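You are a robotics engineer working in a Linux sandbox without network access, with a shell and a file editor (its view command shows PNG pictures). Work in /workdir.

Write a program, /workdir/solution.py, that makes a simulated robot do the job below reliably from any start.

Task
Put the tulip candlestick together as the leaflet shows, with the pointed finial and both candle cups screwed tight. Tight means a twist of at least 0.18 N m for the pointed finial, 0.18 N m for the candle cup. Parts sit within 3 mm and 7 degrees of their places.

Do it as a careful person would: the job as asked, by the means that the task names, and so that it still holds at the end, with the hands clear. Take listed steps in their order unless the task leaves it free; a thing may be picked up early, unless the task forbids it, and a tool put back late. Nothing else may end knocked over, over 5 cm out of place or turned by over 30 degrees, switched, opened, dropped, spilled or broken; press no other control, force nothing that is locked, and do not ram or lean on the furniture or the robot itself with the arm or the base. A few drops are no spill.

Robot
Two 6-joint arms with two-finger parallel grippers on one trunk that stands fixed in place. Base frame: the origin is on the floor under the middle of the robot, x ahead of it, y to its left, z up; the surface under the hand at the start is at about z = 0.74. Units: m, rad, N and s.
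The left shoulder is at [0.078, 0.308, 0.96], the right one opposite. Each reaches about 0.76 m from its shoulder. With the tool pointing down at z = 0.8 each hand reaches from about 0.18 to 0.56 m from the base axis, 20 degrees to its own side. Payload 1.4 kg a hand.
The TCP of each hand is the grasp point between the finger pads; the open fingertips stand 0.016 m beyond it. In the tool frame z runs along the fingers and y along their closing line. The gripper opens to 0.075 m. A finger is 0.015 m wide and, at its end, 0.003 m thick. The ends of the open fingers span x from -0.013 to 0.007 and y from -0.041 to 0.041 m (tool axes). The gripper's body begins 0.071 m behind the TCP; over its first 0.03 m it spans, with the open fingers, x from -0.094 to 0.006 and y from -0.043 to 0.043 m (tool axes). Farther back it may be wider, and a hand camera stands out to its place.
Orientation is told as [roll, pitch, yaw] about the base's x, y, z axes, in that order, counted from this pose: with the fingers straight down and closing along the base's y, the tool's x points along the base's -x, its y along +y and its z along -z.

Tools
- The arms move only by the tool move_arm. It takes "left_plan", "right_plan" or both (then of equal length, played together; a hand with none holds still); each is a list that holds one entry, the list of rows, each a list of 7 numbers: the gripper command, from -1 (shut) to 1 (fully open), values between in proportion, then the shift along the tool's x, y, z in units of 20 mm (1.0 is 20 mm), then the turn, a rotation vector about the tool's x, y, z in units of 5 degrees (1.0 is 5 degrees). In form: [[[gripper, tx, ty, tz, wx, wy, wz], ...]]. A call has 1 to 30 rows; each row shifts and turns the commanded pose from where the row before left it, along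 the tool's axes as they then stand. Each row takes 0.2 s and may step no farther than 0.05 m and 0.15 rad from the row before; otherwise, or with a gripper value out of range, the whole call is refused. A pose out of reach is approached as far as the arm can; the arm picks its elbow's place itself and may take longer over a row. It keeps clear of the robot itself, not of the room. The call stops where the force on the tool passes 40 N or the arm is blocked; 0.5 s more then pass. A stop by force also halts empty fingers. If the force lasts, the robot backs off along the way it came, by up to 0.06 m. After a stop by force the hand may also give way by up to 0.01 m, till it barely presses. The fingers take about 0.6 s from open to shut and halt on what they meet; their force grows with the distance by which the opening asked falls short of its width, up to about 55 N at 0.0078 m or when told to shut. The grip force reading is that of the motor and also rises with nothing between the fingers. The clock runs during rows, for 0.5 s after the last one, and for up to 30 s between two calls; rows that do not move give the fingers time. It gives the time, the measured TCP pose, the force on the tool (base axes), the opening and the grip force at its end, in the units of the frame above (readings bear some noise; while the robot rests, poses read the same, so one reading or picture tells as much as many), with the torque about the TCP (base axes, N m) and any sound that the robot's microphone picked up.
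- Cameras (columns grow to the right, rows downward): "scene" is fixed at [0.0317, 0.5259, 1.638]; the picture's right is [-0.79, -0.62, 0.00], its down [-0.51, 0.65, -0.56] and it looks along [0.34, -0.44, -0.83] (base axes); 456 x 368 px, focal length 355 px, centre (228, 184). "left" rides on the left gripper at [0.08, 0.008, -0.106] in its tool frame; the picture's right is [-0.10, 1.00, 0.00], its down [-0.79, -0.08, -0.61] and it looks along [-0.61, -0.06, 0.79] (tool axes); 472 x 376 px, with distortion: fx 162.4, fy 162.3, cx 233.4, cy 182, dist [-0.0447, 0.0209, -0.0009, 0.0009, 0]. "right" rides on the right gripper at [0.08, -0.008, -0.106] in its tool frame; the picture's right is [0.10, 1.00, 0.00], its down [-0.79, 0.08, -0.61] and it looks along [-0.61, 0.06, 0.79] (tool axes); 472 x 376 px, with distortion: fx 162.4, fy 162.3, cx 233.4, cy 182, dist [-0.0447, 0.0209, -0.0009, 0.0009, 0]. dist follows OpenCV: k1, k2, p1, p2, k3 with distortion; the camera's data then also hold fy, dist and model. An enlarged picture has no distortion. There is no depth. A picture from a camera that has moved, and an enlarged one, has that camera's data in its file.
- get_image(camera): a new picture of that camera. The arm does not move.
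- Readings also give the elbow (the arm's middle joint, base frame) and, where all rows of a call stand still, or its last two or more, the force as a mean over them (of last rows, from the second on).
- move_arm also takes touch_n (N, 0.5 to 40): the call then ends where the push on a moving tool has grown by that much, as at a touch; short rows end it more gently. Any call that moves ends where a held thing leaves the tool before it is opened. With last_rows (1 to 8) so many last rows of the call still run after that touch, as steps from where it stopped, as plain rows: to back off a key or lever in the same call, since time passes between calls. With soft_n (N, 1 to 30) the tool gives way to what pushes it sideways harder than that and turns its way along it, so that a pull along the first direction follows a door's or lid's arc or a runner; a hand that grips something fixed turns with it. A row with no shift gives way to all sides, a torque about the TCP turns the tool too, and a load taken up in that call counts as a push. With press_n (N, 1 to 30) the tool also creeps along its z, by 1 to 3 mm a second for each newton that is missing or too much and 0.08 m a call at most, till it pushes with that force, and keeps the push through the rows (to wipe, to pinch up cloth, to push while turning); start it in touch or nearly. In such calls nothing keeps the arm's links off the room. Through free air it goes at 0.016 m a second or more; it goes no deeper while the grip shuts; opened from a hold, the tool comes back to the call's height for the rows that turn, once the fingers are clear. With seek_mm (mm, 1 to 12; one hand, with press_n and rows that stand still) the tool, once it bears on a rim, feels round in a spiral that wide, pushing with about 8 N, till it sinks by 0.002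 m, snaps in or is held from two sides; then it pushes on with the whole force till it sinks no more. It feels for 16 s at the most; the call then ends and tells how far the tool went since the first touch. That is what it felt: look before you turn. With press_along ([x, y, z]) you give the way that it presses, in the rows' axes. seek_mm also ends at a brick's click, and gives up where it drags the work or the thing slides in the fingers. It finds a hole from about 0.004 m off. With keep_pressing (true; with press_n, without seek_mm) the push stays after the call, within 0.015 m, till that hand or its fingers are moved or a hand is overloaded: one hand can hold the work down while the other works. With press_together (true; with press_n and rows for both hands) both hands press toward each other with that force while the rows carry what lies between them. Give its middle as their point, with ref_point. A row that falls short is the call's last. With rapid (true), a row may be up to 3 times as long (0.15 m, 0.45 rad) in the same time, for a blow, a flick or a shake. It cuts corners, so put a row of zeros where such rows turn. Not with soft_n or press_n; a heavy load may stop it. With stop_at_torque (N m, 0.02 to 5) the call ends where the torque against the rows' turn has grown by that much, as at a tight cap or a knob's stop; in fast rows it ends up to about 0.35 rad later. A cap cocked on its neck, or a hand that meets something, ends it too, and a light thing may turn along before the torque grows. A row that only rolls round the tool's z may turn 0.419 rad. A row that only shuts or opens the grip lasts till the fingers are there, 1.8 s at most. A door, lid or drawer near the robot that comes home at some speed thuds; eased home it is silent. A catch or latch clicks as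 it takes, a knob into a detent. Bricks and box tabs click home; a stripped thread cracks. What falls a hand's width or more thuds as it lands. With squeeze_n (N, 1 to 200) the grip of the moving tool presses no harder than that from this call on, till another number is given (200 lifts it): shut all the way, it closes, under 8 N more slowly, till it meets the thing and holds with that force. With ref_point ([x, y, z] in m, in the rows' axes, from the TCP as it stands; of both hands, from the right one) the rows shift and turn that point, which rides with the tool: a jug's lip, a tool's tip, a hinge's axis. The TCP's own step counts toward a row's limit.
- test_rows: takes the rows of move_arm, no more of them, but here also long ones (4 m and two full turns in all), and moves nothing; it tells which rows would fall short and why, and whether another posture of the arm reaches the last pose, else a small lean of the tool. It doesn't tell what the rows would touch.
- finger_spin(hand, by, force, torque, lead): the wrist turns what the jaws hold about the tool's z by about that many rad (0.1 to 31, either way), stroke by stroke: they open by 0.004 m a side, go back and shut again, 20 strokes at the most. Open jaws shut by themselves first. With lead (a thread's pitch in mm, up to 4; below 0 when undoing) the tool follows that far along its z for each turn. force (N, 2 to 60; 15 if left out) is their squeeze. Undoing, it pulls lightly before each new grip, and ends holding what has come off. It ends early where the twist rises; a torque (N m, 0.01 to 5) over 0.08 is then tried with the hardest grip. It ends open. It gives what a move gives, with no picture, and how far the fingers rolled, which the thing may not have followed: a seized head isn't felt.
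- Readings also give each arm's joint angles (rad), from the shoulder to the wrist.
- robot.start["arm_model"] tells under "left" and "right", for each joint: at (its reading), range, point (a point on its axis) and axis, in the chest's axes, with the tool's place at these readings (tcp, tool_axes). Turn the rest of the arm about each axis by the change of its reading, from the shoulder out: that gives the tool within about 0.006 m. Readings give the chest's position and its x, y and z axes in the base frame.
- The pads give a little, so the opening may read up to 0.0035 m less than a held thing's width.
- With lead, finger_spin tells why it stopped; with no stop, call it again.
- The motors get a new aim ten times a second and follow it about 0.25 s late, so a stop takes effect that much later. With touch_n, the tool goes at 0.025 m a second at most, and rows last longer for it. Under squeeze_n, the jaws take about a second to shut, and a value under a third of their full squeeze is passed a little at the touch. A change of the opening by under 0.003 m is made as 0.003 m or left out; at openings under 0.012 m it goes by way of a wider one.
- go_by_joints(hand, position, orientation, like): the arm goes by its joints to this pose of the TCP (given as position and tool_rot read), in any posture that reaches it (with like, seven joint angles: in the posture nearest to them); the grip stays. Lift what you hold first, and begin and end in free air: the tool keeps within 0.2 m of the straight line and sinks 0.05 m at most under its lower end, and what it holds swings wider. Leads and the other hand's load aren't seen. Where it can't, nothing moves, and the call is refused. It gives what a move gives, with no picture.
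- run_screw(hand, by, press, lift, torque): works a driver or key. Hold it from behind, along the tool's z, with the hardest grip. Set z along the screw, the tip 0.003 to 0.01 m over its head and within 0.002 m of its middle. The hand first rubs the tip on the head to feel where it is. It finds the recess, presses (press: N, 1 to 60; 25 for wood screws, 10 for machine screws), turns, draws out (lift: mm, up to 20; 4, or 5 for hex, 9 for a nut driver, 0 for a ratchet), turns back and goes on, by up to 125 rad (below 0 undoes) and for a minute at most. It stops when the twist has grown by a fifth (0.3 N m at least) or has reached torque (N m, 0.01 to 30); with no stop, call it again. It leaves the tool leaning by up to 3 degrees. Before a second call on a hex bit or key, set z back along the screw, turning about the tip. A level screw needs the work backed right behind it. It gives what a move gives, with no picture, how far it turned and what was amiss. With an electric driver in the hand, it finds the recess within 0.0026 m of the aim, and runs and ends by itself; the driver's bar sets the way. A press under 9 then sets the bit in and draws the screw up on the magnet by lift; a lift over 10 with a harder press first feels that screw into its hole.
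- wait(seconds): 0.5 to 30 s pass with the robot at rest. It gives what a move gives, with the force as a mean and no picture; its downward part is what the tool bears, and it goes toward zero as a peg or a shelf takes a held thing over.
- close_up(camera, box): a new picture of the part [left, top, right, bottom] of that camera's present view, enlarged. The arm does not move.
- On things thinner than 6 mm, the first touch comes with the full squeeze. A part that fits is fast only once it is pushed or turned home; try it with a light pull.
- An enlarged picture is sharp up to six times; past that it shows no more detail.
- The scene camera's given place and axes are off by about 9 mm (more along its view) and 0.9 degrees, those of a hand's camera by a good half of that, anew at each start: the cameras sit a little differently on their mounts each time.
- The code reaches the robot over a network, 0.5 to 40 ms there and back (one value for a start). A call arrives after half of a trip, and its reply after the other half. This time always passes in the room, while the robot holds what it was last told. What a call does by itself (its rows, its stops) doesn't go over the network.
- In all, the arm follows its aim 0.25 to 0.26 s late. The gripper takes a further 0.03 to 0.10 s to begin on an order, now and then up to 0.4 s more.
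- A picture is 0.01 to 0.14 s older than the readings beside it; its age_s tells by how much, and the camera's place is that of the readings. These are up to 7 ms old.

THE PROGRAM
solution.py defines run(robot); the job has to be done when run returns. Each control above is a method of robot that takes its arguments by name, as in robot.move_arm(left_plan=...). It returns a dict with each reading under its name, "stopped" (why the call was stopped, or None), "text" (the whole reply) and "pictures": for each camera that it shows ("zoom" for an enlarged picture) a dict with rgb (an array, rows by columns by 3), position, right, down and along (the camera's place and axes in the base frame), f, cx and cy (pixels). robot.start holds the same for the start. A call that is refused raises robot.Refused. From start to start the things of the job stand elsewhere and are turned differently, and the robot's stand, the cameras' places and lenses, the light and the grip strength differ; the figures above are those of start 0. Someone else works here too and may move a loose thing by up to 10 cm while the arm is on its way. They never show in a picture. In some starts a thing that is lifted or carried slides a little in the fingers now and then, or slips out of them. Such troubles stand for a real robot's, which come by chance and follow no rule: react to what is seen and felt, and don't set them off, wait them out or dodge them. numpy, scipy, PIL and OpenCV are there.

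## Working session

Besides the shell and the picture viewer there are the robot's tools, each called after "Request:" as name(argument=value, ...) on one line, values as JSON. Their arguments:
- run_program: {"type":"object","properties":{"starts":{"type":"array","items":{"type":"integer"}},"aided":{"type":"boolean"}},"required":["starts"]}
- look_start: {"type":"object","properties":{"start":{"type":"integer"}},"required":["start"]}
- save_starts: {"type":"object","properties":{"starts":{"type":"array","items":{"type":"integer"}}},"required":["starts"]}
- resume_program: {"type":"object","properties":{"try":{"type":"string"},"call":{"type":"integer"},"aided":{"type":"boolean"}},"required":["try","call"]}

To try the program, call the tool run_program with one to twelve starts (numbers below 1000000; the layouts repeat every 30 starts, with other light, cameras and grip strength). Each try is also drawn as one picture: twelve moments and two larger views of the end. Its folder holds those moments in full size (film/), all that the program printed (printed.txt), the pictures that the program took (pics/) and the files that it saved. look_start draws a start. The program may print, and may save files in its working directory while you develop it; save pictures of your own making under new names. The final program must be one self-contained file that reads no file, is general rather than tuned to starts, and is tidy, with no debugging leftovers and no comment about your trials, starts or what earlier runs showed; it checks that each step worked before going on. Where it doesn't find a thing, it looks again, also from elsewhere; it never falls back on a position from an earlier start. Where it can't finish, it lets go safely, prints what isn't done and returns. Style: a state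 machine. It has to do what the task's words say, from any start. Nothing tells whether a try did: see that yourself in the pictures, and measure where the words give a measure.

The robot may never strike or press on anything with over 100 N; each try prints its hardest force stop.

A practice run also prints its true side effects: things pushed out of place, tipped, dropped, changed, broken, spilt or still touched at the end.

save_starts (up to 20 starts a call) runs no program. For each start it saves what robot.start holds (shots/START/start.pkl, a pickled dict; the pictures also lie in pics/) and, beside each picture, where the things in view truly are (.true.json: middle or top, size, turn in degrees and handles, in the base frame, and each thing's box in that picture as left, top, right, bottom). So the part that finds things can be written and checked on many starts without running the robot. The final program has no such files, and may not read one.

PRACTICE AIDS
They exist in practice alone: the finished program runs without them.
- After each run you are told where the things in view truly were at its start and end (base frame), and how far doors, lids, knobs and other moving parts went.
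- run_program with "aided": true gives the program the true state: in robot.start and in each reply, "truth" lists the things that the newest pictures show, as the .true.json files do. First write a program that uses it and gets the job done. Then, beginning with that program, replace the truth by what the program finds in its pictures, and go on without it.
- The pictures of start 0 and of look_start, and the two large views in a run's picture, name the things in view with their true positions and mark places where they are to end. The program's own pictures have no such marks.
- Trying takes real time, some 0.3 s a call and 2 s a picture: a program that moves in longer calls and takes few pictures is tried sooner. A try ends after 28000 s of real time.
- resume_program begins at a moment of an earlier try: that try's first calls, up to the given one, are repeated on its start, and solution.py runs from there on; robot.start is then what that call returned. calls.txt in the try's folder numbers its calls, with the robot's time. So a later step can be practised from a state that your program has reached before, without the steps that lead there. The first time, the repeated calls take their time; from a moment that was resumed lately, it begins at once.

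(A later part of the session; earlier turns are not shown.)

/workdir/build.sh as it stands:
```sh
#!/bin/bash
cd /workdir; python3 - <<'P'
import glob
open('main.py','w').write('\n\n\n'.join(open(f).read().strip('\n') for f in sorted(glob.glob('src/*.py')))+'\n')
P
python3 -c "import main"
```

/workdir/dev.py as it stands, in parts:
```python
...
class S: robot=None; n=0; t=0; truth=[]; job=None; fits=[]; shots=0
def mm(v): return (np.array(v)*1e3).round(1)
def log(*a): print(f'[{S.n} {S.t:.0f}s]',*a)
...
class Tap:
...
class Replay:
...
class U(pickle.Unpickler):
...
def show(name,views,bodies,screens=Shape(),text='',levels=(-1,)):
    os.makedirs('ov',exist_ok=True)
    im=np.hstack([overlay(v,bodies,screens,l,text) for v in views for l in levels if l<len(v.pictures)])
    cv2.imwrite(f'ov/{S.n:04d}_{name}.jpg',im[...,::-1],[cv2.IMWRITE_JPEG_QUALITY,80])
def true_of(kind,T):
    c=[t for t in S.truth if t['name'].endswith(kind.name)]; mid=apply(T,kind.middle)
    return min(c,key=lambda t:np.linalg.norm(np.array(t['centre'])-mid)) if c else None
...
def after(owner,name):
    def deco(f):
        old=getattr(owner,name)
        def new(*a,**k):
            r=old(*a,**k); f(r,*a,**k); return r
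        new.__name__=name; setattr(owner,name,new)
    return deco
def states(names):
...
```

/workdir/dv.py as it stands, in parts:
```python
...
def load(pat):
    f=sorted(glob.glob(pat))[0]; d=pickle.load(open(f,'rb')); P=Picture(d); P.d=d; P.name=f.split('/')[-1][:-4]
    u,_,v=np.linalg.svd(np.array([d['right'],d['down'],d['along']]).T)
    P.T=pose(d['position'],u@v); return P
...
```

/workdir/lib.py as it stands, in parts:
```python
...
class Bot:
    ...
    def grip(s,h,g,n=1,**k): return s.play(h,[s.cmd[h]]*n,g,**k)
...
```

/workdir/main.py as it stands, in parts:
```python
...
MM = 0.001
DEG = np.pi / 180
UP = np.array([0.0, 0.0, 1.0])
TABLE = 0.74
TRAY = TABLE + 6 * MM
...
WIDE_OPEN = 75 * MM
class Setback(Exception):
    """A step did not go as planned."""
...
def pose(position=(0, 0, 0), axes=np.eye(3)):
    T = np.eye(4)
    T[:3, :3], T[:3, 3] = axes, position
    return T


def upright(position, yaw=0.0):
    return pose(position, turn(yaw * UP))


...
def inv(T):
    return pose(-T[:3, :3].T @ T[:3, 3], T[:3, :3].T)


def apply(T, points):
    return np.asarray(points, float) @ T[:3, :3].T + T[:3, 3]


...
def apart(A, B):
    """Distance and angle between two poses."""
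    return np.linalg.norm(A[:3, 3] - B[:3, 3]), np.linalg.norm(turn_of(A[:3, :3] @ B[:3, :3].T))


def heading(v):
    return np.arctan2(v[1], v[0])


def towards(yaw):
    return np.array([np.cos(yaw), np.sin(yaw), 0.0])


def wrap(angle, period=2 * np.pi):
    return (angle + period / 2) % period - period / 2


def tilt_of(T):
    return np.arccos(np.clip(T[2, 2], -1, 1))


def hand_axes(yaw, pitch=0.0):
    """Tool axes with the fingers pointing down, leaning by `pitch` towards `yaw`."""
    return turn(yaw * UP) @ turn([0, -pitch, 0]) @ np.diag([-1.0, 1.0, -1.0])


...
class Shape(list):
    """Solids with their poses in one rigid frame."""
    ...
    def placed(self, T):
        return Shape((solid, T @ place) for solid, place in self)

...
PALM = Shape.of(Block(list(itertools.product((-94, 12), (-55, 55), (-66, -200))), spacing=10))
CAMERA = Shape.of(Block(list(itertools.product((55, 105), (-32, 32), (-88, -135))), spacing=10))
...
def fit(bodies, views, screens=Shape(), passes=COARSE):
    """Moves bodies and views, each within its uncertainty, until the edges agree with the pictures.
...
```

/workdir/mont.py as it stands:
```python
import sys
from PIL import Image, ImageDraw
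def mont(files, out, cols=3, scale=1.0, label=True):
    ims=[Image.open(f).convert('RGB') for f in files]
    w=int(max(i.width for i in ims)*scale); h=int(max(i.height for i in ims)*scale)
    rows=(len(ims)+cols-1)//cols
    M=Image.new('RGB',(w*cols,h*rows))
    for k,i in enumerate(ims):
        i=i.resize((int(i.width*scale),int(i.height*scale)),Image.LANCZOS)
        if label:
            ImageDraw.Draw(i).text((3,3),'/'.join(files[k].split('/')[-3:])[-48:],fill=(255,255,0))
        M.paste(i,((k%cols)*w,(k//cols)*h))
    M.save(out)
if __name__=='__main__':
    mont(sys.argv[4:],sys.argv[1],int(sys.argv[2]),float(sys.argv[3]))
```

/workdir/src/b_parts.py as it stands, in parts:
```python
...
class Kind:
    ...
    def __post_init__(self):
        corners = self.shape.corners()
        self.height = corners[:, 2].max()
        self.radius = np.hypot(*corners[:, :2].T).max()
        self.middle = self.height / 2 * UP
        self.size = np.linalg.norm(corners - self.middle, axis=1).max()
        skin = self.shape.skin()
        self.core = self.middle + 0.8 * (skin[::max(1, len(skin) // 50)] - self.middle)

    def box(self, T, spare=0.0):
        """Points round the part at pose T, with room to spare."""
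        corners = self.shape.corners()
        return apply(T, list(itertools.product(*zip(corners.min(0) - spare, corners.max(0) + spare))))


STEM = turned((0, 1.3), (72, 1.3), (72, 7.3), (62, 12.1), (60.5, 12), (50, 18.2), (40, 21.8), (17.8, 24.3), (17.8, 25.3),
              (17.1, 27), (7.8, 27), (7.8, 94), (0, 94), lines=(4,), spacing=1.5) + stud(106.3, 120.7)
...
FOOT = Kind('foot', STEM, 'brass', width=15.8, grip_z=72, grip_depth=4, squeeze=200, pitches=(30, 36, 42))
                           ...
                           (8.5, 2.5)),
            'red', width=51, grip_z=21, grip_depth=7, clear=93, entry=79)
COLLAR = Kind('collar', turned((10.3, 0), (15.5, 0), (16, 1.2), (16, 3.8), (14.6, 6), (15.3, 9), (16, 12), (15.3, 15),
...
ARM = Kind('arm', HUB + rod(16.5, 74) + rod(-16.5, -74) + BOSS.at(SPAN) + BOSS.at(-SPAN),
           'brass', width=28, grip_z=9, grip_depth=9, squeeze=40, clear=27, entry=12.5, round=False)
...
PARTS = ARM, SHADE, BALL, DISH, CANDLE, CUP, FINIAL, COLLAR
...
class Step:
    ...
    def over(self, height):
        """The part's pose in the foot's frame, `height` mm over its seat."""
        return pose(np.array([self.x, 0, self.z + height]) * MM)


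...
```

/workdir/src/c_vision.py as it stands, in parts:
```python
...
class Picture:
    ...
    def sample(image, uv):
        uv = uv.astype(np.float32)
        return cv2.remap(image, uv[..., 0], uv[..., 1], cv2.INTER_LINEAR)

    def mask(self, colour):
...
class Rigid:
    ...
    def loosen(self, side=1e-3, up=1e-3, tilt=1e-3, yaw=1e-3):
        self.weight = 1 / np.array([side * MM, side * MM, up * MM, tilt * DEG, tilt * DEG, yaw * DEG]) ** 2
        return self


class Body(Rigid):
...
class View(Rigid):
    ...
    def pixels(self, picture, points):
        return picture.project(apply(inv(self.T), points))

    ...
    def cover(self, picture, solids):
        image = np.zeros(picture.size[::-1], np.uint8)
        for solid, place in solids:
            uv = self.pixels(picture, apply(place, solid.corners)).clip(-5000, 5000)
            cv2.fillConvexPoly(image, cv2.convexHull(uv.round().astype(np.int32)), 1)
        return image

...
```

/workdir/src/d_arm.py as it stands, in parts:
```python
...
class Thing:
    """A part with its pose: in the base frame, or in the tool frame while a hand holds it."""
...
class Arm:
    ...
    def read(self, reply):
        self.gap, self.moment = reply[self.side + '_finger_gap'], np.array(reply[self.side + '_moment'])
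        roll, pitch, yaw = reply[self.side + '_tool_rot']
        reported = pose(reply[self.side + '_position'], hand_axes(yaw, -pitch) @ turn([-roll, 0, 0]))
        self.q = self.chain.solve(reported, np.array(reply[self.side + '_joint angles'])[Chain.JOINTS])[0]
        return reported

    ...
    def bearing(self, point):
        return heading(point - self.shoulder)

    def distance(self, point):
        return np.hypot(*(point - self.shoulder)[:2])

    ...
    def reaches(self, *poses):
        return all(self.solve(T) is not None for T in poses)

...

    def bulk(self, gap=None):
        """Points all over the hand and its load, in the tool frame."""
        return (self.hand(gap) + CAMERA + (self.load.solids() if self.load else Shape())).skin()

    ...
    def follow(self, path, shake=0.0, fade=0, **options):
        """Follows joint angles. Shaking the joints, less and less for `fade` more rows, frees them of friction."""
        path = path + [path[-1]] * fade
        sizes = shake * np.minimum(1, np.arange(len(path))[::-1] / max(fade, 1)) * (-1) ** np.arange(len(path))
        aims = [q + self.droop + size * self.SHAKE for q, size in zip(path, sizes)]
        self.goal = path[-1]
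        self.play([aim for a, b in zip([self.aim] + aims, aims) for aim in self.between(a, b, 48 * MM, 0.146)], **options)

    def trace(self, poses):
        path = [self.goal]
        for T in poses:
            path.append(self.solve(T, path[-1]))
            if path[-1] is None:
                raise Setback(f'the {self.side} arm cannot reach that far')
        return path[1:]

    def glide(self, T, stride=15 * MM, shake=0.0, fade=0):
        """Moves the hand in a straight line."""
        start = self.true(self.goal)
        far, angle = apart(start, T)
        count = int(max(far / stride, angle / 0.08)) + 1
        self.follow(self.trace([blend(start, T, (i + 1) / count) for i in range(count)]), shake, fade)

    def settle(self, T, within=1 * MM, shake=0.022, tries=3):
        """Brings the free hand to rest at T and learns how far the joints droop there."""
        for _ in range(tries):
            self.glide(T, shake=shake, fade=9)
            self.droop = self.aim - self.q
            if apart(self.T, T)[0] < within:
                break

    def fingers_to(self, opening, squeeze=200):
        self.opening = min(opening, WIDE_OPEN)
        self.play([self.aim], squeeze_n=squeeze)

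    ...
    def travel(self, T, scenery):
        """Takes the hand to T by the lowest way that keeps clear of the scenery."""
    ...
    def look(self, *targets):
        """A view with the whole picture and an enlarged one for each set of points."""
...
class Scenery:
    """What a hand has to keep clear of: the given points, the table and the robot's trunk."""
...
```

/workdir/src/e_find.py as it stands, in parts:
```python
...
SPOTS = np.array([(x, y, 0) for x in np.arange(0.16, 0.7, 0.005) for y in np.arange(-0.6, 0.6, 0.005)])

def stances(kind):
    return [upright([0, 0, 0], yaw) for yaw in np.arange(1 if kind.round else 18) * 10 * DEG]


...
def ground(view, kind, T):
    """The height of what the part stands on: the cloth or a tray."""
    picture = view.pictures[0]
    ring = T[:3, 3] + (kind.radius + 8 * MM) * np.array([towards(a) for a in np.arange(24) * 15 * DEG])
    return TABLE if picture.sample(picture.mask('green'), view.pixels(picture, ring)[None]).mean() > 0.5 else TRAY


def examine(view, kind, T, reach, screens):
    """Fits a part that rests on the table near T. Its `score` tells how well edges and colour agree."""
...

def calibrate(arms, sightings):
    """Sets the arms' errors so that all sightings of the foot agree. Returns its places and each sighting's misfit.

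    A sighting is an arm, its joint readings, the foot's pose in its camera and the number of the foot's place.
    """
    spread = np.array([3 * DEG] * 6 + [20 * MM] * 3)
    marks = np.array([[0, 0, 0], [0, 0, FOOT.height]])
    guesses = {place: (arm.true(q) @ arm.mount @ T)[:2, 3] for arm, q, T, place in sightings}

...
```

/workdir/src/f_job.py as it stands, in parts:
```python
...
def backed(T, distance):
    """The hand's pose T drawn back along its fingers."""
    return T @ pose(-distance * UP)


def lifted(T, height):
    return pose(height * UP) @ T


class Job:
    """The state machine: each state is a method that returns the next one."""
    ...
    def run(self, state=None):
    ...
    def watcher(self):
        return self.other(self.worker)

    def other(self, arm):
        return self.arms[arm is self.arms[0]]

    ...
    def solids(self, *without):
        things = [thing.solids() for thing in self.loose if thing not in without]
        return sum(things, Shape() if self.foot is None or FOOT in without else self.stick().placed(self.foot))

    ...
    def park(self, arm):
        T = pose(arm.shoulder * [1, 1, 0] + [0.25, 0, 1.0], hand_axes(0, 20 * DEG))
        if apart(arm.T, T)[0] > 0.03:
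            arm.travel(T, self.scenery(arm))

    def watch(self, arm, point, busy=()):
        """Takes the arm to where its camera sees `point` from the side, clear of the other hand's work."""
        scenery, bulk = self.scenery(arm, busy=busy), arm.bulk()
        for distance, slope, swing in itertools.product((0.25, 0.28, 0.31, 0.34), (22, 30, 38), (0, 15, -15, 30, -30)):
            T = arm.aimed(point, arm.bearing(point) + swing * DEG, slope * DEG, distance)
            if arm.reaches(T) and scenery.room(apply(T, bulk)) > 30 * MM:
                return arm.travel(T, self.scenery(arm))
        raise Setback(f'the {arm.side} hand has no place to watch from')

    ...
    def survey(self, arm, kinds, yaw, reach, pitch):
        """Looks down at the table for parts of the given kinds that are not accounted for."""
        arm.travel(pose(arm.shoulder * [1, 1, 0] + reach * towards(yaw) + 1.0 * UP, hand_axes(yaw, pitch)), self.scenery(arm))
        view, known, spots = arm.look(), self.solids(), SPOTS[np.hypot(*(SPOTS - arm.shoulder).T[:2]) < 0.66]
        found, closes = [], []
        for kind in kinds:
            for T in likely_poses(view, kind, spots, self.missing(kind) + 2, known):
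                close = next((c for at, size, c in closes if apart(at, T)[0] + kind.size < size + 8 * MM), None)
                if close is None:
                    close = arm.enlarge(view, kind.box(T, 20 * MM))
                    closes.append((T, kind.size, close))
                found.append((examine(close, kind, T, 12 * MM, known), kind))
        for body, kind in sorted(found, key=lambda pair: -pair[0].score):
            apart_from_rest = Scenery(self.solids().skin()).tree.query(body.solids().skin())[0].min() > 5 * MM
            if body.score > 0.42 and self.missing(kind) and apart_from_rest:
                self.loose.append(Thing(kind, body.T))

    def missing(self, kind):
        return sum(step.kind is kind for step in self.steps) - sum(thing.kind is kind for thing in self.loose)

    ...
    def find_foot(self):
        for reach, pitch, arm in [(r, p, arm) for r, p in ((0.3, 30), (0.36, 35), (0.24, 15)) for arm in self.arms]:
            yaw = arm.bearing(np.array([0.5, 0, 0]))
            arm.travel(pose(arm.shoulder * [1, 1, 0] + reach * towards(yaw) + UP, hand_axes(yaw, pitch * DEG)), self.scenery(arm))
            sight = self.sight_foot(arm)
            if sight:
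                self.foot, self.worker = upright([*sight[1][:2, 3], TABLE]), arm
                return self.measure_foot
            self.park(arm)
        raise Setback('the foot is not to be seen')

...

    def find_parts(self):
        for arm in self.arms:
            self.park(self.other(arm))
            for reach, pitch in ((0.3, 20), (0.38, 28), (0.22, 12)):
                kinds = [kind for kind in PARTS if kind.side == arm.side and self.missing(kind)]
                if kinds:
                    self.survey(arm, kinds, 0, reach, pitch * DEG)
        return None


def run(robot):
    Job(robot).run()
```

```bash
cd /workdir; python3 - <<'E'
p='src/b_parts.py'; s=open(p).read()
s=s.replace("grip_z=21, grip_depth=7, clear=93","grip_z=21, grip_depth=9, clear=93")
open(p,'w').write(s)
p='src/d_arm.py'; s=open(p).read()
s=s.replace("""        sizes = shake * np.minimum(1, np.arange(len(path))[::-1] / max(fade, 1)) * (-1) ** np.arange(len(path))
""","""        left = np.arange(len(path))[::-1]
        sizes = shake * np.minimum(1, left / max(fade, 1)) * (-1) ** left
""")
open(p,'w').write(s)
p='src/e_find.py'; s=open(p).read()
s=s.replace("""    return TABLE if picture.sample(picture.mask('green'), view.pixels(picture, ring)[None]).mean() > 0.5 else TRAY
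""","""    greener = picture.sample(picture.mask('green') - picture.mask('tray'), view.pixels(picture, ring)[None])
    return TABLE if kind is FOOT or greener.mean() > 0 else TRAY
""")
s=s.replace('''def calibrate(arms''','''def work_spot(view, foot):
    """The place for the foot: on bare cloth, as near as may be to where both hands work well."""
    picture = view.pictures[0]
    bare = np.maximum(picture.mask('green'), cv2.dilate(view.cover(picture, STEM.placed(foot)), np.ones((9, 9))))
    spots = SPOTS[np.hypot(*(SPOTS - BENCH).T[:2]) < 0.09] + TABLE * UP
    disc = np.array([r * towards(a) for r in (0.03, 0.06, 0.074, 0.082) for a in np.arange(36) * 10 * DEG])
    taken = 1 - picture.sample(cv2.blur(bare, (3, 3)), view.pixels(picture, spots[:, None] + disc)).mean(1)
    return spots[(np.hypot(*((spots - BENCH) * [1, 0.5, 0]).T[:2]) + 0.5 * taken).argmin()]


def calibrate(arms''')
s=s.replace('''

def stances''','''BENCH = np.array([0.355, 0, 0])


def stances''')
open(p,'w').write(s)
p='src/f_job.py'; s=open(p).read()
a=s.index('    def find_parts'); b=s.index('def run(robot)')
s=s[:a]+'''    def find_parts(self):
        for arm in self.arms:
            self.park(self.other(arm))
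            for reach, pitch in ((0.28, 10), (0.36, 14), (0.22, 5)):
                kinds = [kind for kind in PARTS if kind.side == arm.side and self.missing(kind)]
                if kinds:
                    self.survey(arm, kinds, 0, reach, pitch * DEG)
        return self.move_foot

    def move_foot(self):
        """Brings the foot to where both hands reach all of the candlestick from above."""
        arm = self.worker = self.nearest_arm(self.foot)
        self.park(self.watcher)
        self.overlook(arm, arm.bearing(BENCH), 0.31, 14 * DEG)
        spot = work_spot(arm.look(), self.foot)
        swing = np.clip(wrap(np.pi / 2 - heading(self.foot[:3, 0]), np.pi), -24 * DEG, 24 * DEG)
        foot = Thing(FOOT, self.foot)

        def carried(T):
            return upright(spot, swing) @ pose(-foot.T[:3, 3]) @ T

        middle = (arm.bearing(spot) - swing - arm.bearing(self.foot[:3, 3])) / 2
        grasp = self.take(arm, foot, lambda T: arm.reaches(carried(T), lifted(carried(T), 0.06), lifted(T, 0.06)), middle)
        start = arm.T
        arm.glide(lifted(grasp, 0.055))
        arm.glide(lifted(carried(grasp), 0.055), 12 * MM)
        arm.glide(carried(grasp), 6 * MM, 0.01, 3)
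        self.foot = upright([*(arm.T @ inv(start) @ foot.T)[:2, 3], TABLE], heading(self.foot[:3, 0]) + swing)
        self.let_go(arm, 0.07)
        self.foot_placed = True
        return self.measure_foot

    # -------- taking and letting go

    def nearest_arm(self, T):
        return min(self.arms, key=lambda arm: arm.distance(T[:3, 3]))

    def grasp_for(self, arm, thing, serves, aside):
        """The handiest pose from which the arm can take the thing and that `serves` what follows."""
        kind = thing.kind
        point = apply(thing.T, kind.grip_z * MM * UP)
        ahead = arm.bearing(point)
        turns = aside + np.array([0, 20, -20, 40, -40, 65, -65, 90, -90]) * DEG
        scenery, bulk = self.scenery(arm, thing, kind), arm.bulk(kind.width * MM + 26 * MM)
        options = []
        for swing, pitch in itertools.product(turns if kind.round else [wrap(heading(thing.T[:3, 0]) - ahead, np.pi)], kind.pitches):
            T = backed(pose(point, hand_axes(ahead + swing, pitch * DEG)), kind.grip_depth * MM)
            way = [T, backed(T, kind.standoff / 2), backed(T, kind.standoff)]
            if arm.reaches(*way, lifted(T, 0.04), pose(0.012 * towards(ahead)) @ T) and serves(T):
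                options.append((min(scenery.room(apply(via, bulk)) for via in way), T))
                if options[-1][0] > 7 * MM:
                    break
        if not options:
            raise Setback(f'the {kind.name} is out of reach')
        return max(options, key=lambda option: option[0])[1]

    def refine(self, arm, thing, reach):
        """Measures a thing on the table again from close by."""
        kind = thing.kind
        body = examine(arm.look(kind.box(thing.T, reach)), kind, thing.T, reach, self.solids(thing, kind))
        if body.score < 0.4:
            raise Setback(f'the {kind.name} is not where it was')
        shift, thing.T = body.T @ inv(thing.T), body.T
        return apply(shift, thing.T[:3, 3]) - thing.T[:3, 3], shift

    def take(self, arm, thing, serves, aside=0.0):
        """Closes the hand on a thing that rests on the table. Returns the hand's pose."""
        kind = thing.kind
        arm.opening = min(WIDE_OPEN, kind.width * MM + 26 * MM)
        arm.travel(backed(self.grasp_for(arm, thing, serves, aside), kind.standoff), self.scenery(arm))
        self.refine(arm, thing, 22 * MM)
        grasp = self.grasp_for(arm, thing, serves, aside)
        arm.settle(backed(grasp, 22 * MM), 1.5 * MM)
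        for _ in range(3):
            before = apply(thing.T, kind.middle)
            self.refine(arm, thing, 8 * MM)
            grasp = pose(apply(thing.T, kind.middle) - before) @ grasp
            miss = (inv(grasp) @ arm.T)[:3, 3]
            if (np.abs(miss) < np.array([2, 1.5, 2]) * MM).all():
                break
            arm.glide(grasp, 6 * MM, 0.014, 5)
        arm.fingers_to(0, kind.squeeze)
        arm.load = Thing(kind, inv(arm.T) @ thing.T)
        arm.load.T[1, 3] = 0
        if not arm.holds():
            raise Setback(f'the fingers did not close on the {kind.name}')
        return grasp

    def let_go(self, arm, back):
        width, arm.load = arm.gap, None
        arm.fingers_to(width + 22 * MM)
        arm.droop = np.zeros(6)
        arm.glide(backed(arm.T, back))

    # -------- bringing a part to its seat

    def spin_for(self, arm, held):
        """How to turn a part, held in the pose `held`, about its axis so that the arm can seat it; or None."""
        kind, seat = self.step.kind, self.foot @ self.step.seat
        ahead = wrap(arm.bearing(seat[:3, 3]) + np.pi / 2 - heading((seat @ inv(held))[:3, 1]))
        spins = ahead + np.array([0, 20, -20, 40, -40]) * DEG if kind.round else [np.round(ahead / np.pi) * np.pi]
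        scenery, bulk = Scenery(self.solids().skin()), (PALM + CAMERA).skin()
        best, most = None, 0
        for spin in spins:
            way = [self.foot @ self.step.over(height) @ upright([0, 0, 0], spin) @ inv(held) for height in (-5, kind.clear + 25)]
            room = min(20 * MM, *[scenery.room(apply(T, bulk)) for T in way]) + 6 * MM
            if room > most + 4 * MM and arm.reaches(*way):
                best, most = spin, room
        return best

    def measure(self, T, spread):
        """Fits the step's part, expected at T, and the candlestick to what both hands see. Returns the part's pose."""
        arm, kind, seat = self.worker, self.step.kind, self.step.seat
        part = Body(kind.shape, T, *spread, 1e-3 if kind.round else 3)
        stick = Body(self.stick(), self.foot, 3, 1.5, 0.3, 1.5)
        points = np.vstack([kind.box(T, 6 * MM), apply(self.foot @ seat, [0, 0, max(kind.entry - 35, -14) * MM])])
        views = [arm.look(points), self.watcher.look(points).loosen(2.5, 2.5, 0.4, 0.4)]
        fit([part, stick], views, arm.hand().placed(arm.T))
        if stick.support < 0.3:
            raise Setback('the candlestick is not where it was')
        level = upright([0, 0, 0], heading(stick.T[:3, 0]))
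        self.foot = pose((stick.T @ seat)[:3, 3] - (level @ seat)[:3, 3]) @ level
        if part.support < 0.3:
            raise Setback(f'the {kind.name} is not where it was')
        return part.T

    def offset(self, T):
        """How a pose of the step's part lies to its seat: sideways and up in mm, and its lean."""
        local = inv(self.foot @ self.step.seat) @ T
        return np.hypot(*local[:2, 3]) / MM, local[2, 3] / MM, tilt_of(local)

    def measure_load(self):
        arm = self.worker
        T = self.measure(arm.T @ arm.load.T, (2.5, 2.5, 2))
        arm.load.T = inv(arm.T) @ T
        return self.offset(T)

    # -------- states: one step of the leaflet

    def next_step(self):
        if not self.steps:
            return None
        return self.fetch

    def fetch(self):
        kind = self.step.kind
        thing = min((thing for thing in self.loose if thing.kind is kind), key=lambda thing: thing.T[0, 3])
        arm = self.worker = self.nearest_arm(thing.T)
        self.steps.sort(key=lambda step: (step.kind is not kind, step.kind is kind and -arm.distance((self.foot @ step.seat)[:3, 3])))
        grasp = self.take(arm, thing, lambda T: self.spin_for(arm, inv(T) @ thing.T) is not None)
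        self.loose.remove(thing)
        arm.glide(lifted(grasp, 0.04), 10 * MM)
        return self.place

    def place(self):
        arm, step, kind = self.worker, self.step, self.step.kind
        spin = self.spin_for(arm, arm.load.T)
        if spin is None:
            raise Setback(f'the {kind.name} is held awkwardly')

        def hand(height):
            return self.foot @ step.over(height) @ upright([0, 0, 0], spin) @ inv(arm.load.T)

        def align(height, within):
            for attempt in range(6):
                arm.settle(hand(height), 0.8 * MM, 0.018, 2)
                aside, _, lean = self.measure_load()
                if aside < within * (1 + attempt / 4) and lean < 2.5 * DEG:
                    return
            raise Setback(f'the {kind.name} cannot be lined up')

        def lower(height, at_most):
            arm.glide(hand(height), 3 * MM, 0.012, 4)
            if self.measure_load()[1] > at_most:
                raise Setback(f'the {kind.name} does not go down')

        busy = [apply(hand(height), arm.bulk(WIDE_OPEN)) for height in (0, kind.clear / 2, kind.clear + 20)]
        self.watch(self.watcher, (self.foot @ step.over(kind.entry))[:3, 3], busy)
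        arm.travel(hand(kind.clear + 20), self.scenery(arm))
        self.measure_load()
        if kind.clear > kind.entry + 5:
            align(kind.clear + 8, 2)
            arm.glide(hand(kind.entry + 5), 6 * MM, 0.01, 1)
        align(kind.entry + 5, 0.7)
        if kind.entry > 25:
            lower(kind.entry - 15, kind.entry - 8)
        lower(kind.thread - 3, kind.thread + 2)
        self.part = arm.T @ arm.load.T
        self.let_go(arm, 0.03)
        return self.check

    def check(self):
        step, kind = self.step, self.step.kind
        T = self.measure(self.foot @ step.over(kind.thread), (1.5, 3, 2))
        aside, up, lean = self.offset(T)
        if aside > 2.5 or up > kind.thread + 2 or lean > 6 * DEG:
            raise Setback(f'the {kind.name} is not in its seat')
        self.part = T
        if kind.thread:
            return self.screw
        if not kind.round:
            self.foot = upright(self.foot[:3, 3], heading(T[:3, 0]))
        return self.step_done

    def screw(self):
        """Turns the part down stroke by stroke till the pads slip on it, then tries it with a harder grip."""
        step, kind = self.step, self.step.kind
        arm = self.worker = self.nearest_arm(self.foot @ step.seat)
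        ahead, up = arm.bearing((self.foot @ step.seat)[:3, 3]), self.offset(self.part)[1]

        def hand(angle, rise=0):
            return pose((self.foot @ step.over(up + kind.grip_z + kind.grip_depth + rise))[:3, 3], hand_axes(ahead + angle))

        def roll(start, end):
            arm.follow(arm.trace([hand(angle) for angle in np.linspace(start, end, int(abs(end - start) / 0.14) + 2)[1:]]))

        half = next((half for half in np.array([102, 90, 75, 60]) * DEG if arm.reaches(hand(half, 30), hand(0), hand(-half))), None)
        if half is None:
            raise Setback(f'the {kind.name} is out of reach for screwing')
        opening = (kind.width + 20) * MM
        busy = [apply(hand(angle, rise), arm.bulk(opening)) for angle in np.linspace(-half, half, 9) for rise in (0, 30)]
        self.watch(self.watcher, (self.foot @ step.over(10))[:3, 3], busy)
        arm.opening = opening
        arm.travel(hand(half, 30), self.scenery(arm))
        for _ in range(int(1.4 * kind.thread * np.pi / half) + 2):
            arm.settle(hand(half), 1.5 * MM, 0.018, 2)
            up = self.offset(self.measure(self.foot @ step.over(up), (0.5, 1.5, 1)))[1]
            if apart(arm.T, hand(half))[0] > 2 * MM:
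                arm.settle(hand(half), 1.5 * MM, 0.018, 2)
            arm.fingers_to(0, 28)
            roll(half, -half)
            twist = arm.moment[2]
            print('   stroke', round(up, 1), arm.moment, arm.gap)
            arm.fingers_to(opening)
            if abs(twist) > 0.22 and up < 1.5:
                break
            roll(-half, half)
        else:
            raise Setback(f'the {kind.name} does not come tight')
        roll(-half, -half + 30 * DEG)
        arm.settle(hand(-half + 30 * DEG), 1.5 * MM, 0.018, 2)
        arm.fingers_to(0, 40)
        for i in range(4):
            roll(-half + (30 - 6 * i) * DEG, -half + (24 - 6 * i) * DEG)
            print('   tighten', arm.moment)
            if abs(arm.moment[2]) > 0.4:
                break
        arm.fingers_to(opening)
        arm.glide(hand(-half + 15 * DEG, 30))
        self.measure(self.foot @ step.seat, (0.5, 1.5, 1))
        return self.step_done

    def step_done(self):
        step = self.steps.pop(0)
        self.built.append(Thing(step.kind, step.seat))
        return self.next_step


'''+s[b:]
s=s.replace('''    def watch(self, arm''','''    def overlook(self, arm, yaw, reach, pitch):
        arm.travel(pose(arm.shoulder * [1, 1, 0] + reach * towards(yaw) + UP, hand_axes(yaw, pitch)), self.scenery(arm))

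    def watch(self, arm''')
s=s.replace("""        arm.travel(pose(arm.shoulder * [1, 1, 0] + reach * towards(yaw) + 1.0 * UP, hand_axes(yaw, pitch)), self.scenery(arm))
""","""        self.overlook(arm, yaw, reach, pitch)
""")
s=s.replace("""            yaw = arm.bearing(np.array([0.5, 0, 0]))
            arm.travel(pose(arm.shoulder * [1, 1, 0] + reach * towards(yaw) + UP, hand_axes(yaw, pitch * DEG)), self.scenery(arm))
""","""            self.overlook(arm, arm.bearing(np.array([0.5, 0, 0])), reach, pitch * DEG)
""")
s=s.replace("""        shift, thing.T = body.T @ inv(thing.T), body.T
        return apply(shift, thing.T[:3, 3]) - thing.T[:3, 3], shift
""","""        thing.T = body.T
""")
open(p,'w').write(s)
p='src/b_parts.py'; s=open(p).read()
s=s.replace("""        skin = self.shape.skin()
""","""        self.standoff = self.height - self.grip_z * MM + 45 * MM
        skin = self.shape.skin()
""")
open(p,'w').write(s)
p='src/d_arm.py'; s=open(p).read()
s=s.replace("""    def bulk(self""","""    def holds(self):
        return self.load is not None and abs(self.gap - self.load.kind.width * MM) < 5 * MM

    def bulk(self""")
open(p,'w').write(s)
E
cat >> hooks.py <<'E'
states(['step_done'])
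@after(M,'fit')
def _(r,bodies,views,screens=Shape(),passes=None): S.lastfit=(bodies,views,screens)
@after(M,'work_spot')
def _(r,*a): log('spot',mm(r))
@after(Arm,'settle')
def _(r,a,T,*x,**k): log('   settle',a.side[0],mm(a.T[:3,3]-T[:3,3]),f'{np.degrees(apart(a.T,T)[1]):.1f} droop',a.droop*1e3)
@after(Job,'take')
def _(r,j,a,thing,*x): log('took',thing.kind.name,f'gap {a.gap*1e3:.1f} miss',mm((inv(r)@a.T)[:3,3]),f'pitch {180-np.degrees(tilt_of(r)):.0f}','load',mm(apply(a.load.T,thing.kind.grip_z*MM*UP)))
@after(Job,'watch')
def _(r,j,a,p,*x): c=a.T@a.mount; log('watch',a.side,mm(c[:3,3]-p),'q',np.degrees(a.q).round(0))
old=Job.measure
def measure(j,T,spread,*x,**k):
    try: return old(j,T,spread,*x,**k)
    finally:
        (p,s),views,sc=S.lastfit; kind=j.step.kind; loc=inv(s.T@j.step.seat)@p.T; w=j.watcher
        tp=true_of(kind,p.T); tf=true_of(FOOT,s.T); ta=true_of(ARM,s.T); tx=''
        if tp and tf:
            seat=np.array(tf['centre'])+[0,0,-0.06+j.step.z*MM]
            if j.step.x and ta: seat[:2]=ta['centre'][:2]; d=towards(ta['yaw']*DEG); seat+=d*np.sign(d@s.T[:3,0])*j.step.x*MM
            tx=f"true{mm(np.array(tp['centre'])-kind.middle-seat)} tilt{tp['tilt']} foot{mm(np.array(tf['centre'])[:2])}y{tf['yaw']}"
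        log('  meas',mm(s.T[:3,:3]@loc[:3,3]),f'lean{np.degrees(tilt_of(loc)):.1f}'+('' if kind.round else f' yaw{np.degrees(wrap(heading(loc[:3,0]),np.pi)):.1f}'),f'sup {p.support:.2f}/{s.support:.2f} dp',mm(p.T[:3,3]-T[:3,3]),'w',mm(apply(views[1].T@inv(w.T@w.mount),T[:3,3])-T[:3,3]),tx)
        show('meas',views,[p,s],sc,f'{kind.name} {p.support:.2f} {s.support:.2f}')
Job.measure=measure
E
./build.sh
```

```text
(no output)
```

Request:
run_program(starts=[0,17], aided=true)

```text
start 0: the program ran to its end; ended at 217 s after 259 calls; force stops 0; side effects: none; picture: runs/018_start0/film.png
truly, at the start (base frame, m): candlestick foot middle [0.457, 0.036, 0.8], turned -79.0 degrees; red glass ball middle [0.263, 0.465, 0.767], turned -86.0 degrees; brass collar middle [0.269, 0.386, 0.758], turned -86.0 degrees; candlestick arm middle [0.39, 0.297, 0.764], turned 4.0 degrees; drip dish middle [0.453, 0.479, 0.754], turned -86.0 degrees; short candle middle [0.373, -0.2, 0.778], turned -89.0 degrees; tulip shade middle [0.478, -0.198, 0.792], turned -89.0 degrees; drip dish middle [0.489, 0.397, 0.754], turned -86.0 degrees; short candle middle [0.375, -0.311, 0.778], turned -89.0 degrees; tulip shade middle [0.48, -0.31, 0.792], turned -89.0 degrees; pointed finial middle [0.354, 0.392, 0.768], turned -86.0 degrees; candle cup middle [0.283, -0.201, 0.766], turned -89.0 degrees; candle cup middle [0.285, -0.313, 0.766], turned -89.0 degrees; right candlestick tray middle [0.394, -0.255, 0.747], turned -89.0 degrees; left candlestick tray middle [0.384, 0.385, 0.747], turned -86.0 degrees; yellow t-shirt middle [0.401, -0.559, 0.773], its own corners (two of the hem, then the upper outer ends) [[0.337, -0.554, 0.741], [0.375, -0.564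, 0.741], [0.426, -0.652, 0.741], [0.351, -0.48, 0.741]], the middle of its top edge [0.498, -0.575, 0.741], 22% lying open
truly, at the end (base frame, m): candlestick foot middle [0.348, 0.029, 0.8], turned -75.0 degrees; red glass ball middle [0.347, 0.03, 0.789], turned -173.0 degrees; brass collar middle [0.347, 0.03, 0.822], turned -175.0 degrees; candlestick arm middle [0.435, 0.09, 0.754], turned -28.0 degrees; drip dish middle [0.453, 0.479, 0.754], turned -86.0 degrees; drip dish middle [0.489, 0.397, 0.754], turned -86.0 degrees; pointed finial middle [0.354, 0.392, 0.768], turned -86.0 degrees; candle cup middle [0.285, -0.313, 0.766], turned -89.0 degrees; right candlestick tray middle [0.394, -0.255, 0.747], turned -89.0 degrees; left candlestick tray middle [0.384, 0.385, 0.747], turned -86.0 degrees; candlestick leaflet middle [0.737, -0.132, 0.873], turned -86.0 degrees
Setback in place: the left arm was stopped: stopped in row 17 (left hand): the held thing left the tool; the commanded pose is now the measured one
[259 217s] END real 421

start 17: the program ran to its end; ended at 254 s after 301 calls; force stops 0; side effects: laleh arm is still touched; picture: runs/018_start17/film.png
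truly, at the start (base frame, m): candlestick foot middle [0.487, 0.001, 0.8], turned -74.0 degrees; red glass ball middle [0.358, 0.424, 0.767], turned -103.0 degrees; brass collar middle [0.34, 0.347, 0.758], turned -103.0 degrees; candlestick arm middle [0.43, 0.226, 0.764], turned -13.0 degrees; drip dish middle [0.543, 0.381, 0.754], turned -103.0 degrees; short candle middle [0.393, -0.252, 0.778], turned -92.0 degrees; tulip shade middle [0.498, -0.256, 0.792], turned -92.0 degrees; drip dish middle [0.553, 0.293, 0.754], turned -103.0 degrees; short candle middle [0.389, -0.364, 0.778], turned -92.0 degrees; tulip shade middle [0.494, -0.368, 0.792], turned -92.0 degrees; pointed finial middle [0.423, 0.328, 0.768], turned -103.0 degrees; candle cup middle [0.303, -0.249, 0.766], turned -92.0 degrees; candle cup middle [0.299, -0.361, 0.766], turned -92.0 degrees; right candlestick tray middle [0.411, -0.309, 0.747], turned -92.0 degrees; left candlestick tray middle [0.45, 0.312, 0.747], turned -103.0 degrees
truly, at the end (base frame, m): candlestick foot middle [0.332, 0.024, 0.8], turned -75.0 degrees; red glass ball middle [0.332, 0.024, 0.789], turned -173.0 degrees; brass collar middle [0.332, 0.024, 0.822], turned -157.0 degrees; candlestick arm middle [0.333, 0.021, 0.865], turned -78.0 degrees; drip dish middle [0.543, 0.381, 0.754], turned -103.0 degrees; short candle middle [0.393, -0.252, 0.778], turned -92.0 degrees; tulip shade middle [0.498, -0.256, 0.792], turned -92.0 degrees; drip dish middle [0.553, 0.293, 0.754], turned -103.0 degrees; short candle middle [0.389, -0.364, 0.778], turned -92.0 degrees; tulip shade middle [0.494, -0.368, 0.792], turned -92.0 degrees; pointed finial middle [0.423, 0.328, 0.768], turned -103.0 degrees; candle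 cup middle [0.303, -0.249, 0.766], turned -92.0 degrees; candle cup middle [0.299, -0.361, 0.766], turned -92.0 degrees; right candlestick tray middle [0.411, -0.309, 0.747], turned -92.0 degrees; left candlestick tray middle [0.45, 0.312, 0.747], turned -103.0 degrees
Setback in place: the arm does not go down
[301 254s] END real 497
```

```bash
cd /workdir; grep -v -e sight -e exam runs/018_start0/log.txt | cut -c1-180 | tail -n +8;  grep -v -e sight -e exam runs/018_start17/log.txt | cut -c1-180 | tail -n 24
```

```text
[53 36s] misfit [0.3 0.6 0.5 0.5 0.7 0.9 0.8 0.5 0.5 1.2] [array([446.4,  33.5, 740. ])]
[53 36s] foot [446.4  33.5 740. ] err[-10.6  -2.5   0.3] yaw-1.0
[53 36s] == find_parts ball real 65
[66 42s] loose [('dish', 482, 398), ('finial', 346, 394), ('dish', 447, 480), ('arm', 382, 298)]
[71 46s] loose [('dish', 482, 398), ('finial', 346, 394), ('dish', 447, 480), ('arm', 382, 298)]
[79 48s] loose [('dish', 482, 398), ('finial', 346, 394), ('dish', 447, 480), ('arm', 382, 298), ('collar', 260, 388), ('ball', 255, 467)]
[92 50s] loose [('dish', 482, 398), ('finial', 346, 394), ('dish', 447, 480), ('arm', 382, 298), ('collar', 260, 388), ('ball', 255, 467), ('cup', 269, -317), ('cup', 267, -205), (
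[92 50s] == move_foot ball real 100
[95 56s] spot [355.   0. 740.]
[101 67s]    settle l [ 1.7 -0.6 -0. ] 0.5 droop [ 0.1  3.2 -0.9 -0.3  0.7 -3.1]
[110 72s] took foot gap 15.8 miss [ 0.2  0.  -1.3] pitch 30 load [-0.1  0.1  5.3]
[115 82s] == measure_foot ball real 150
[148 107s] cal left [ 0.8  0.3  0.9 -0.6 -0.4 -2.7] [-6.1  2.   5.6]
[148 107s] cal right [-0.7  0.   1.   4.3 -1.1 -2.7] [ 6.1 -2.  -0.7]
[148 107s] misfit [0.3 0.6 0.4 0.6 0.7 0.9 0.7 0.5 0.4 1.3 0.2 0.6 0.5 0.4 0.3 0.8 0.5 0.7] [array([445.5,  33. , 740. ]), array([336.2,  27.5, 740. ])]
[148 107s] foot [336.2  27.5 740. ] err[-11.8  -1.5   0.3] yaw-0.0
[148 107s] == next_step ball real 204
[148 107s] == fetch ball real 204
[153 117s]    settle l [-0.7 -0.4 -0.6] 0.2 droop [-3.1  7.1 -5.5 -4.1 -4.5 -0.4]
[159 122s] took ball gap 51.1 miss [ 0.2  0.9 -0.1] pitch 12 load [-0.2 -0.3  9.1]
[160 123s] == place ball real 230
[161 126s] watch right [-107.9 -236.7  106. ] q [ 39. -22. 142.   9.  71. -16.]
[166 131s]   meas [  1.7  -2.4 113.6] lean1.1 sup 0.67/0.56 dp [ 0.3  0.7 -0. ] w [-1.4  1.4  1.2] true[  1.  -2. 113.] tilt1 foot[348.  29.]y-75.0
[168 136s]    settle l [-0.7  0.6 -2.4] 0.7 droop [-0.  -9.7 -3.8 -9.5 -2.1 -1.1]
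[172 136s]   meas [-1.   1.2 98.2] lean0.7 sup 0.62/0.58 dp [ 0.2  0.4 -0. ] w [-1.3  1.8  1.2] true[-1.  1. 98.] tilt1 foot[348.  29.]y-75.0
[175 143s]    settle l [ 0.8 -0.6  0.6] 0.3 droop [ 0.3 -3.2 -3.3 -3.1 -4.9 -4.6]
[179 143s]   meas [ 1.2 -0.2 84.6] lean0.5 sup 0.64/0.59 dp [0.2 0.5 0.2] w [-1.4  2.   1.3] true[ 1.  0. 85.] tilt0 foot[348.  29.]y-75.0
[180 145s]    settle l [-0.5  0.2 -0.3] 0.1 droop [-0.6 -1.8 -6.5 -1.3 -5.9 -4.5]
[184 145s]   meas [ 0.6  0.6 83.8] lean0.6 sup 0.61/0.59 dp [ 1.2 -0.3 -0.4] w [-1.   1.   0.8] true[ 0.  1. 84.] tilt0 foot[348.  29.]y-75.0
[189 148s]   meas [-0.3 -0.2 64.9] lean0.2 sup 0.61/0.59 dp [ 0.4  0.5 -0. ] w [-1.2  1.   0.7] true[-1.  0. 65.] tilt1 foot[348.  29.]y-75.0
[194 155s]   meas [ 1.  -0.7 -0.3] lean0.4 sup 0.58/0.55 dp [0.  0.4 0.5] w [-3.2  1.1  1.5] true[0. 0. 0.] tilt0 foot[348.  29.]y-75.0
[196 157s] == check ball real 300
[200 157s]   meas [ 0.6 -1.3 -0.5] lean0.9 sup 0.57/0.56 dp [ 1.1 -1.1 -0.4] w [-2.5  1.3  1.5] true[0. 0. 0.] tilt0 foot[348.  29.]y-75.0
[200 157s] == step_done ball real 302
[200 157s] == next_step collar real 302
[200 157s] == fetch collar real 302
[204 165s]    settle l [-0.8 -0.9  0.6] 0.1 droop [-2.2  6.4 -3.5 -3.  -1.  -3.8]
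[210 170s] took collar gap 31.7 miss [-0.1 -0.8 -0.1] pitch 12 load [ 0.1 -0.2  8.1]
[211 172s] == place collar real 322
[212 173s] watch right [-107.4 -238.4  102.9] q [ 39. -22. 142.   9.  70. -16.]
[217 177s]   meas [ 1.3  2.1 69. ] lean0.6 sup 0.54/0.51 dp [ 0.7 -0.  -0.7] w [-0.9 -0.9  0.8] true[ 1.  2. 69.] tilt1 foot[348.  29.]y-75.0
[219 182s]    settle l [-0.5  0.1 -1.9] 0.3 droop [ 1.4 -2.7 -7.9  0.6  0.7 -1.5]
[223 182s]   meas [-0.7  0.6 56.9] lean0.5 sup 0.54/0.50 dp [ 0.   0.1 -0.1] w [-0.8 -1.   0.9] true[-1.  1. 57.] tilt0 foot[348.  29.]y-75.0
[226 189s]    settle l [0.5 0.9 0.1] 0.2 droop [ 1.1  2.  -6.  -2.6 -0.4  1.5]
[230 189s]   meas [ 0.3  0.4 41.6] lean0.4 sup 0.55/0.50 dp [ 0.3  0.2 -0.1] w [-0.5  0.1  1.4] true[ 0.  1. 42.] tilt0 foot[348.  29.]y-75.0
[235 192s]   meas [-0.3  0.9 22.4] lean0.5 sup 0.57/0.50 dp [-0.1  1.   0.3] w [-1.3 -0.1  1.8] true[ 0.  1. 22.] tilt1 foot[348.  29.]y-75.0
[240 196s]   meas [0.1 0.2 0.2] lean0.4 sup 0.54/0.53 dp [-0.1  0.7  0.1] w [-2.7 -0.8  2.1] true[ 0.  0. -0.] tilt0 foot[348.  29.]y-75.0
[242 198s] == check collar real 380
[246 198s]   meas [ 0.4 -0.1 -0. ] lean0.1 sup 0.59/0.48 dp [ 1.  -0.   0.2] w [-1.5 -0.1  1.8] true[ 0.  0. -0.] tilt0 foot[348.  29.]y-75.0
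[246 198s] == step_done collar real 382
[246 198s] == next_step arm real 382
[246 198s] == fetch arm real 382
[250 205s]    settle l [-0.6  0.6  0.7] 0.2 droop [ 1.   5.4 -4.6  1.6 -1.   1.5]
[256 210s] took arm gap 28.1 miss [ 0.   0.4 -1.6] pitch 12 load [-0.  -0.1 10.6]
[257 212s] == place arm real 409
[258 213s] watch right [ -42.7 -256.7  104.3] q [ 28. -12. 133.  18.  53. -38.]
[259 217s] TEXT stopped in row 17 (left hand): the held thing left the tool; the commanded pose is now the measured one
Setback in place: the left arm was stopped: stopped in row 17 (left hand): the held thing left the tool; the commanded pose is now the measured one
[259 217s] END real 421
[237 195s]   meas [0.3 0.1 0.3] lean0.3 sup 0.49/0.51 dp [-0.1  0.  -0.6] w [-0.4  0.3  0.3] true[ 0.  0. -0.] tilt1 foot[332.  24.]y-75.0
[239 197s] == check collar real 376
[243 197s]   meas [ 0.4  0.1 -0. ] lean0.1 sup 0.56/0.47 dp [ 0.5 -0.2  0.4] w [-0.3  0.5  0.5] true[ 0.  0. -0.] tilt0 foot[332.  24.]y-75.0
[243 197s] == step_done collar real 379
[243 197s] == next_step arm real 379
[243 197s] == fetch arm real 379
[249 209s]    settle l [-1.9 -0.5 -1.2] 0.3 droop [ 0.   4.3 -7.3 -1.9 -2.7  2.4]
[259 218s] took arm gap 28.0 miss [-1.7 -0.2 -0.6] pitch 12 load [ 1.8 -0.   9.5]
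[260 219s] == place arm real 413
[261 220s] watch right [-120.1 -257.7  117.4] q [ 33. -26. 140.  22.  66. -19.]
[266 224s]   meas [-0.2  0.  47.4] lean0.6 yaw1.8 sup 0.45/0.49 dp [ 0.1 -0.2 -0.4] w [0.4 1.9 0.5] true[-1.  0. 48.] tilt1 foot[332.  24.]y-75.0
[268 229s]    settle l [-1.5  1.3 -3.9] 0.8 droop [  1.1 -14.9 -13.8  -1.9   0.9  -0.7]
[272 229s]   meas [-1.7  1.5 30.4] lean1.0 yaw0.8 sup 0.47/0.52 dp [ 0.1  0.2 -0.4] w [0.3 1.9 0.9] true[-2.  1. 30.] tilt1 foot[332.  24.]y-75.0
[274 235s]    settle l [-0.4 -0.7  0.1] 0.1 droop [ -0.  -18.5 -14.5  -1.8   2.   -0.2]
[278 235s]   meas [ 0.2 -0.1 34.6] lean0.8 yaw0.4 sup 0.46/0.51 dp [ 0.5  0.4 -0. ] w [0.1 1.6 1.4] true[ 0. -1. 35.] tilt1 foot[332.  24.]y-75.0
[281 242s]    settle l [-1.1  0.7 -1.7] 0.3 droop [  2.2  -5.1 -19.5   1.9   3.3  -0.3]
[285 242s]   meas [-0.4  1.4 15.9] lean0.6 yaw0.2 sup 0.48/0.53 dp [-0.1  0.2 -0.3] w [-0.6  1.3  0.5] true[-1.  1. 16.] tilt1 foot[332.  24.]y-75.0
[287 247s]    settle l [ 0.4 -1.2  0.9] 0.2 droop [  0.8  -6.9 -17.7   0.8   1.6  -1. ]
[291 247s]   meas [ 0.2 -1.5 17.9] lean0.9 yaw0.1 sup 0.48/0.52 dp [ 0.4 -0.2 -0.3] w [-0.1  1.4  0.7] true[ 0. -2. 18.] tilt1 foot[332.  24.]y-75.0
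[292 250s]    settle l [-0.  -0.1  0.5] 0.1 droop [  0.4  -7.  -15.4  -2.1   1.9   1. ]
[296 250s]   meas [ 0.1 -0.2 17.9] lean0.7 yaw0.2 sup 0.48/0.52 dp [ 0.5  0.3 -0.3] w [0.3 1.8 0.7] true[ 0. -1. 18.] tilt1 foot[332.  24.]y-75.0
[301 254s]   meas [ 1.8 -2.6 12.6] lean0.8 yaw0.4 sup 0.47/0.51 dp [ 0.2 -0.  -0.2] w [ 0.4  1.9 -0.2] true[ 1. -3. 13.] tilt1 foot[332.  24.]y-75.0
Setback in place: the arm does not go down
[301 254s] END real 497
```

```bash
cd /workdir; ls runs/018_start17/st | tail -3; cp solution.py sol_dev.py; cat > solution.py <<'E'
import sys; sys.path.insert(0,'/workdir')
from dev import *
import dev
def run(robot):
    sys.stdout=open('log.txt','w',buffering=1)
    S.robot=Tap(robot,Replay('/workdir/runs/018_start17').start,False)
    j=U(open('/workdir/runs/018_start17/st/0260_place.pkl','rb')).load(); a=j.worker
    T=pose([0.34,0.03,0.93],hand_axes(-75*DEG,12*DEG)); a.travel(T,j.scenery(a)); a.settle(T)
    def step(d,n,tag):
        nonlocal T
        for i in range(n):
            q0=a.q; g0=a.goal; T=pose(np.array(d)*MM)@T; a.glide(T,3*MM)
            print(tag,'dgoal',(a.goal-g0)*1e3,'dq',(a.q-q0)*1e3,'lag',(a.aim-a.q)*1e3,'err',mm(a.T[:3,3]-T[:3,3]))
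    step([0,0,-3],7,'down'); 
    q0=a.q; a.read(robot.wait(seconds=3)); print('creep',(a.q-q0)*1e3)
    step([0,0,3],8,'up  '); step([1.5,1.5,0],7,'side'); step([-1.5,-1.5,0],8,'back')
    for amp in (0.012,0.018,0.025,0.035):
        for d in (-18,18):
            T=pose([0,0,d*MM])@T; a.glide(T,3*MM,amp,6); print('dither',amp,d,'lag',(a.aim-a.q)*1e3,'err',mm(a.T[:3,3]-T[:3,3]))
E
python3 mont.py tmp/a.png 2 0.9 $(ls runs/018_start0/film/* | tail -2)
```

```text
0243_next_step.pkl
0243_step_done.pkl
0260_place.pkl
```

Request:
resume_program(try="018_start17", call=260)

```text
start 17: the program ran to its end; ended at 281 s after 43 calls; force stops 0; side effects: laleh arm is still touched; picture: runs/019_start17/film.png
truly, at the start (base frame, m): candlestick foot middle [0.487, 0.001, 0.8], turned -74.0 degrees; red glass ball middle [0.358, 0.424, 0.767], turned -103.0 degrees; brass collar middle [0.34, 0.347, 0.758], turned -103.0 degrees; candlestick arm middle [0.43, 0.226, 0.764], turned -13.0 degrees; drip dish middle [0.543, 0.381, 0.754], turned -103.0 degrees; short candle middle [0.393, -0.252, 0.778], turned -92.0 degrees; tulip shade middle [0.498, -0.256, 0.792], turned -92.0 degrees; drip dish middle [0.553, 0.293, 0.754], turned -103.0 degrees; short candle middle [0.389, -0.364, 0.778], turned -92.0 degrees; tulip shade middle [0.494, -0.368, 0.792], turned -92.0 degrees; pointed finial middle [0.423, 0.328, 0.768], turned -103.0 degrees; candle cup middle [0.303, -0.249, 0.766], turned -92.0 degrees; candle cup middle [0.299, -0.361, 0.766], turned -92.0 degrees; right candlestick tray middle [0.411, -0.309, 0.747], turned -92.0 degrees; left candlestick tray middle [0.45, 0.312, 0.747], turned -103.0 degrees
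truly, at the end (base frame, m): candlestick foot middle [0.332, 0.024, 0.8], turned -75.0 degrees; red glass ball middle [0.332, 0.024, 0.789], turned -173.0 degrees; brass collar middle [0.332, 0.024, 0.822], turned -157.0 degrees; candlestick arm middle [0.337, 0.023, 0.931], turned -75.0 degrees; drip dish middle [0.543, 0.381, 0.754], turned -103.0 degrees; short candle middle [0.393, -0.252, 0.778], turned -92.0 degrees; tulip shade middle [0.498, -0.256, 0.792], turned -92.0 degrees; drip dish middle [0.553, 0.293, 0.754], turned -103.0 degrees; short candle middle [0.389, -0.364, 0.778], turned -92.0 degrees; tulip shade middle [0.494, -0.368, 0.792], turned -92.0 degrees; pointed finial middle [0.423, 0.328, 0.768], turned -103.0 degrees; candle cup middle [0.303, -0.249, 0.766], turned -92.0 degrees; candle cup middle [0.299, -0.361, 0.766], turned -92.0 degrees; right candlestick tray middle [0.411, -0.309, 0.747], turned -92.0 degrees; left candlestick tray middle [0.45, 0.312, 0.747], turned -103.0 degrees
```

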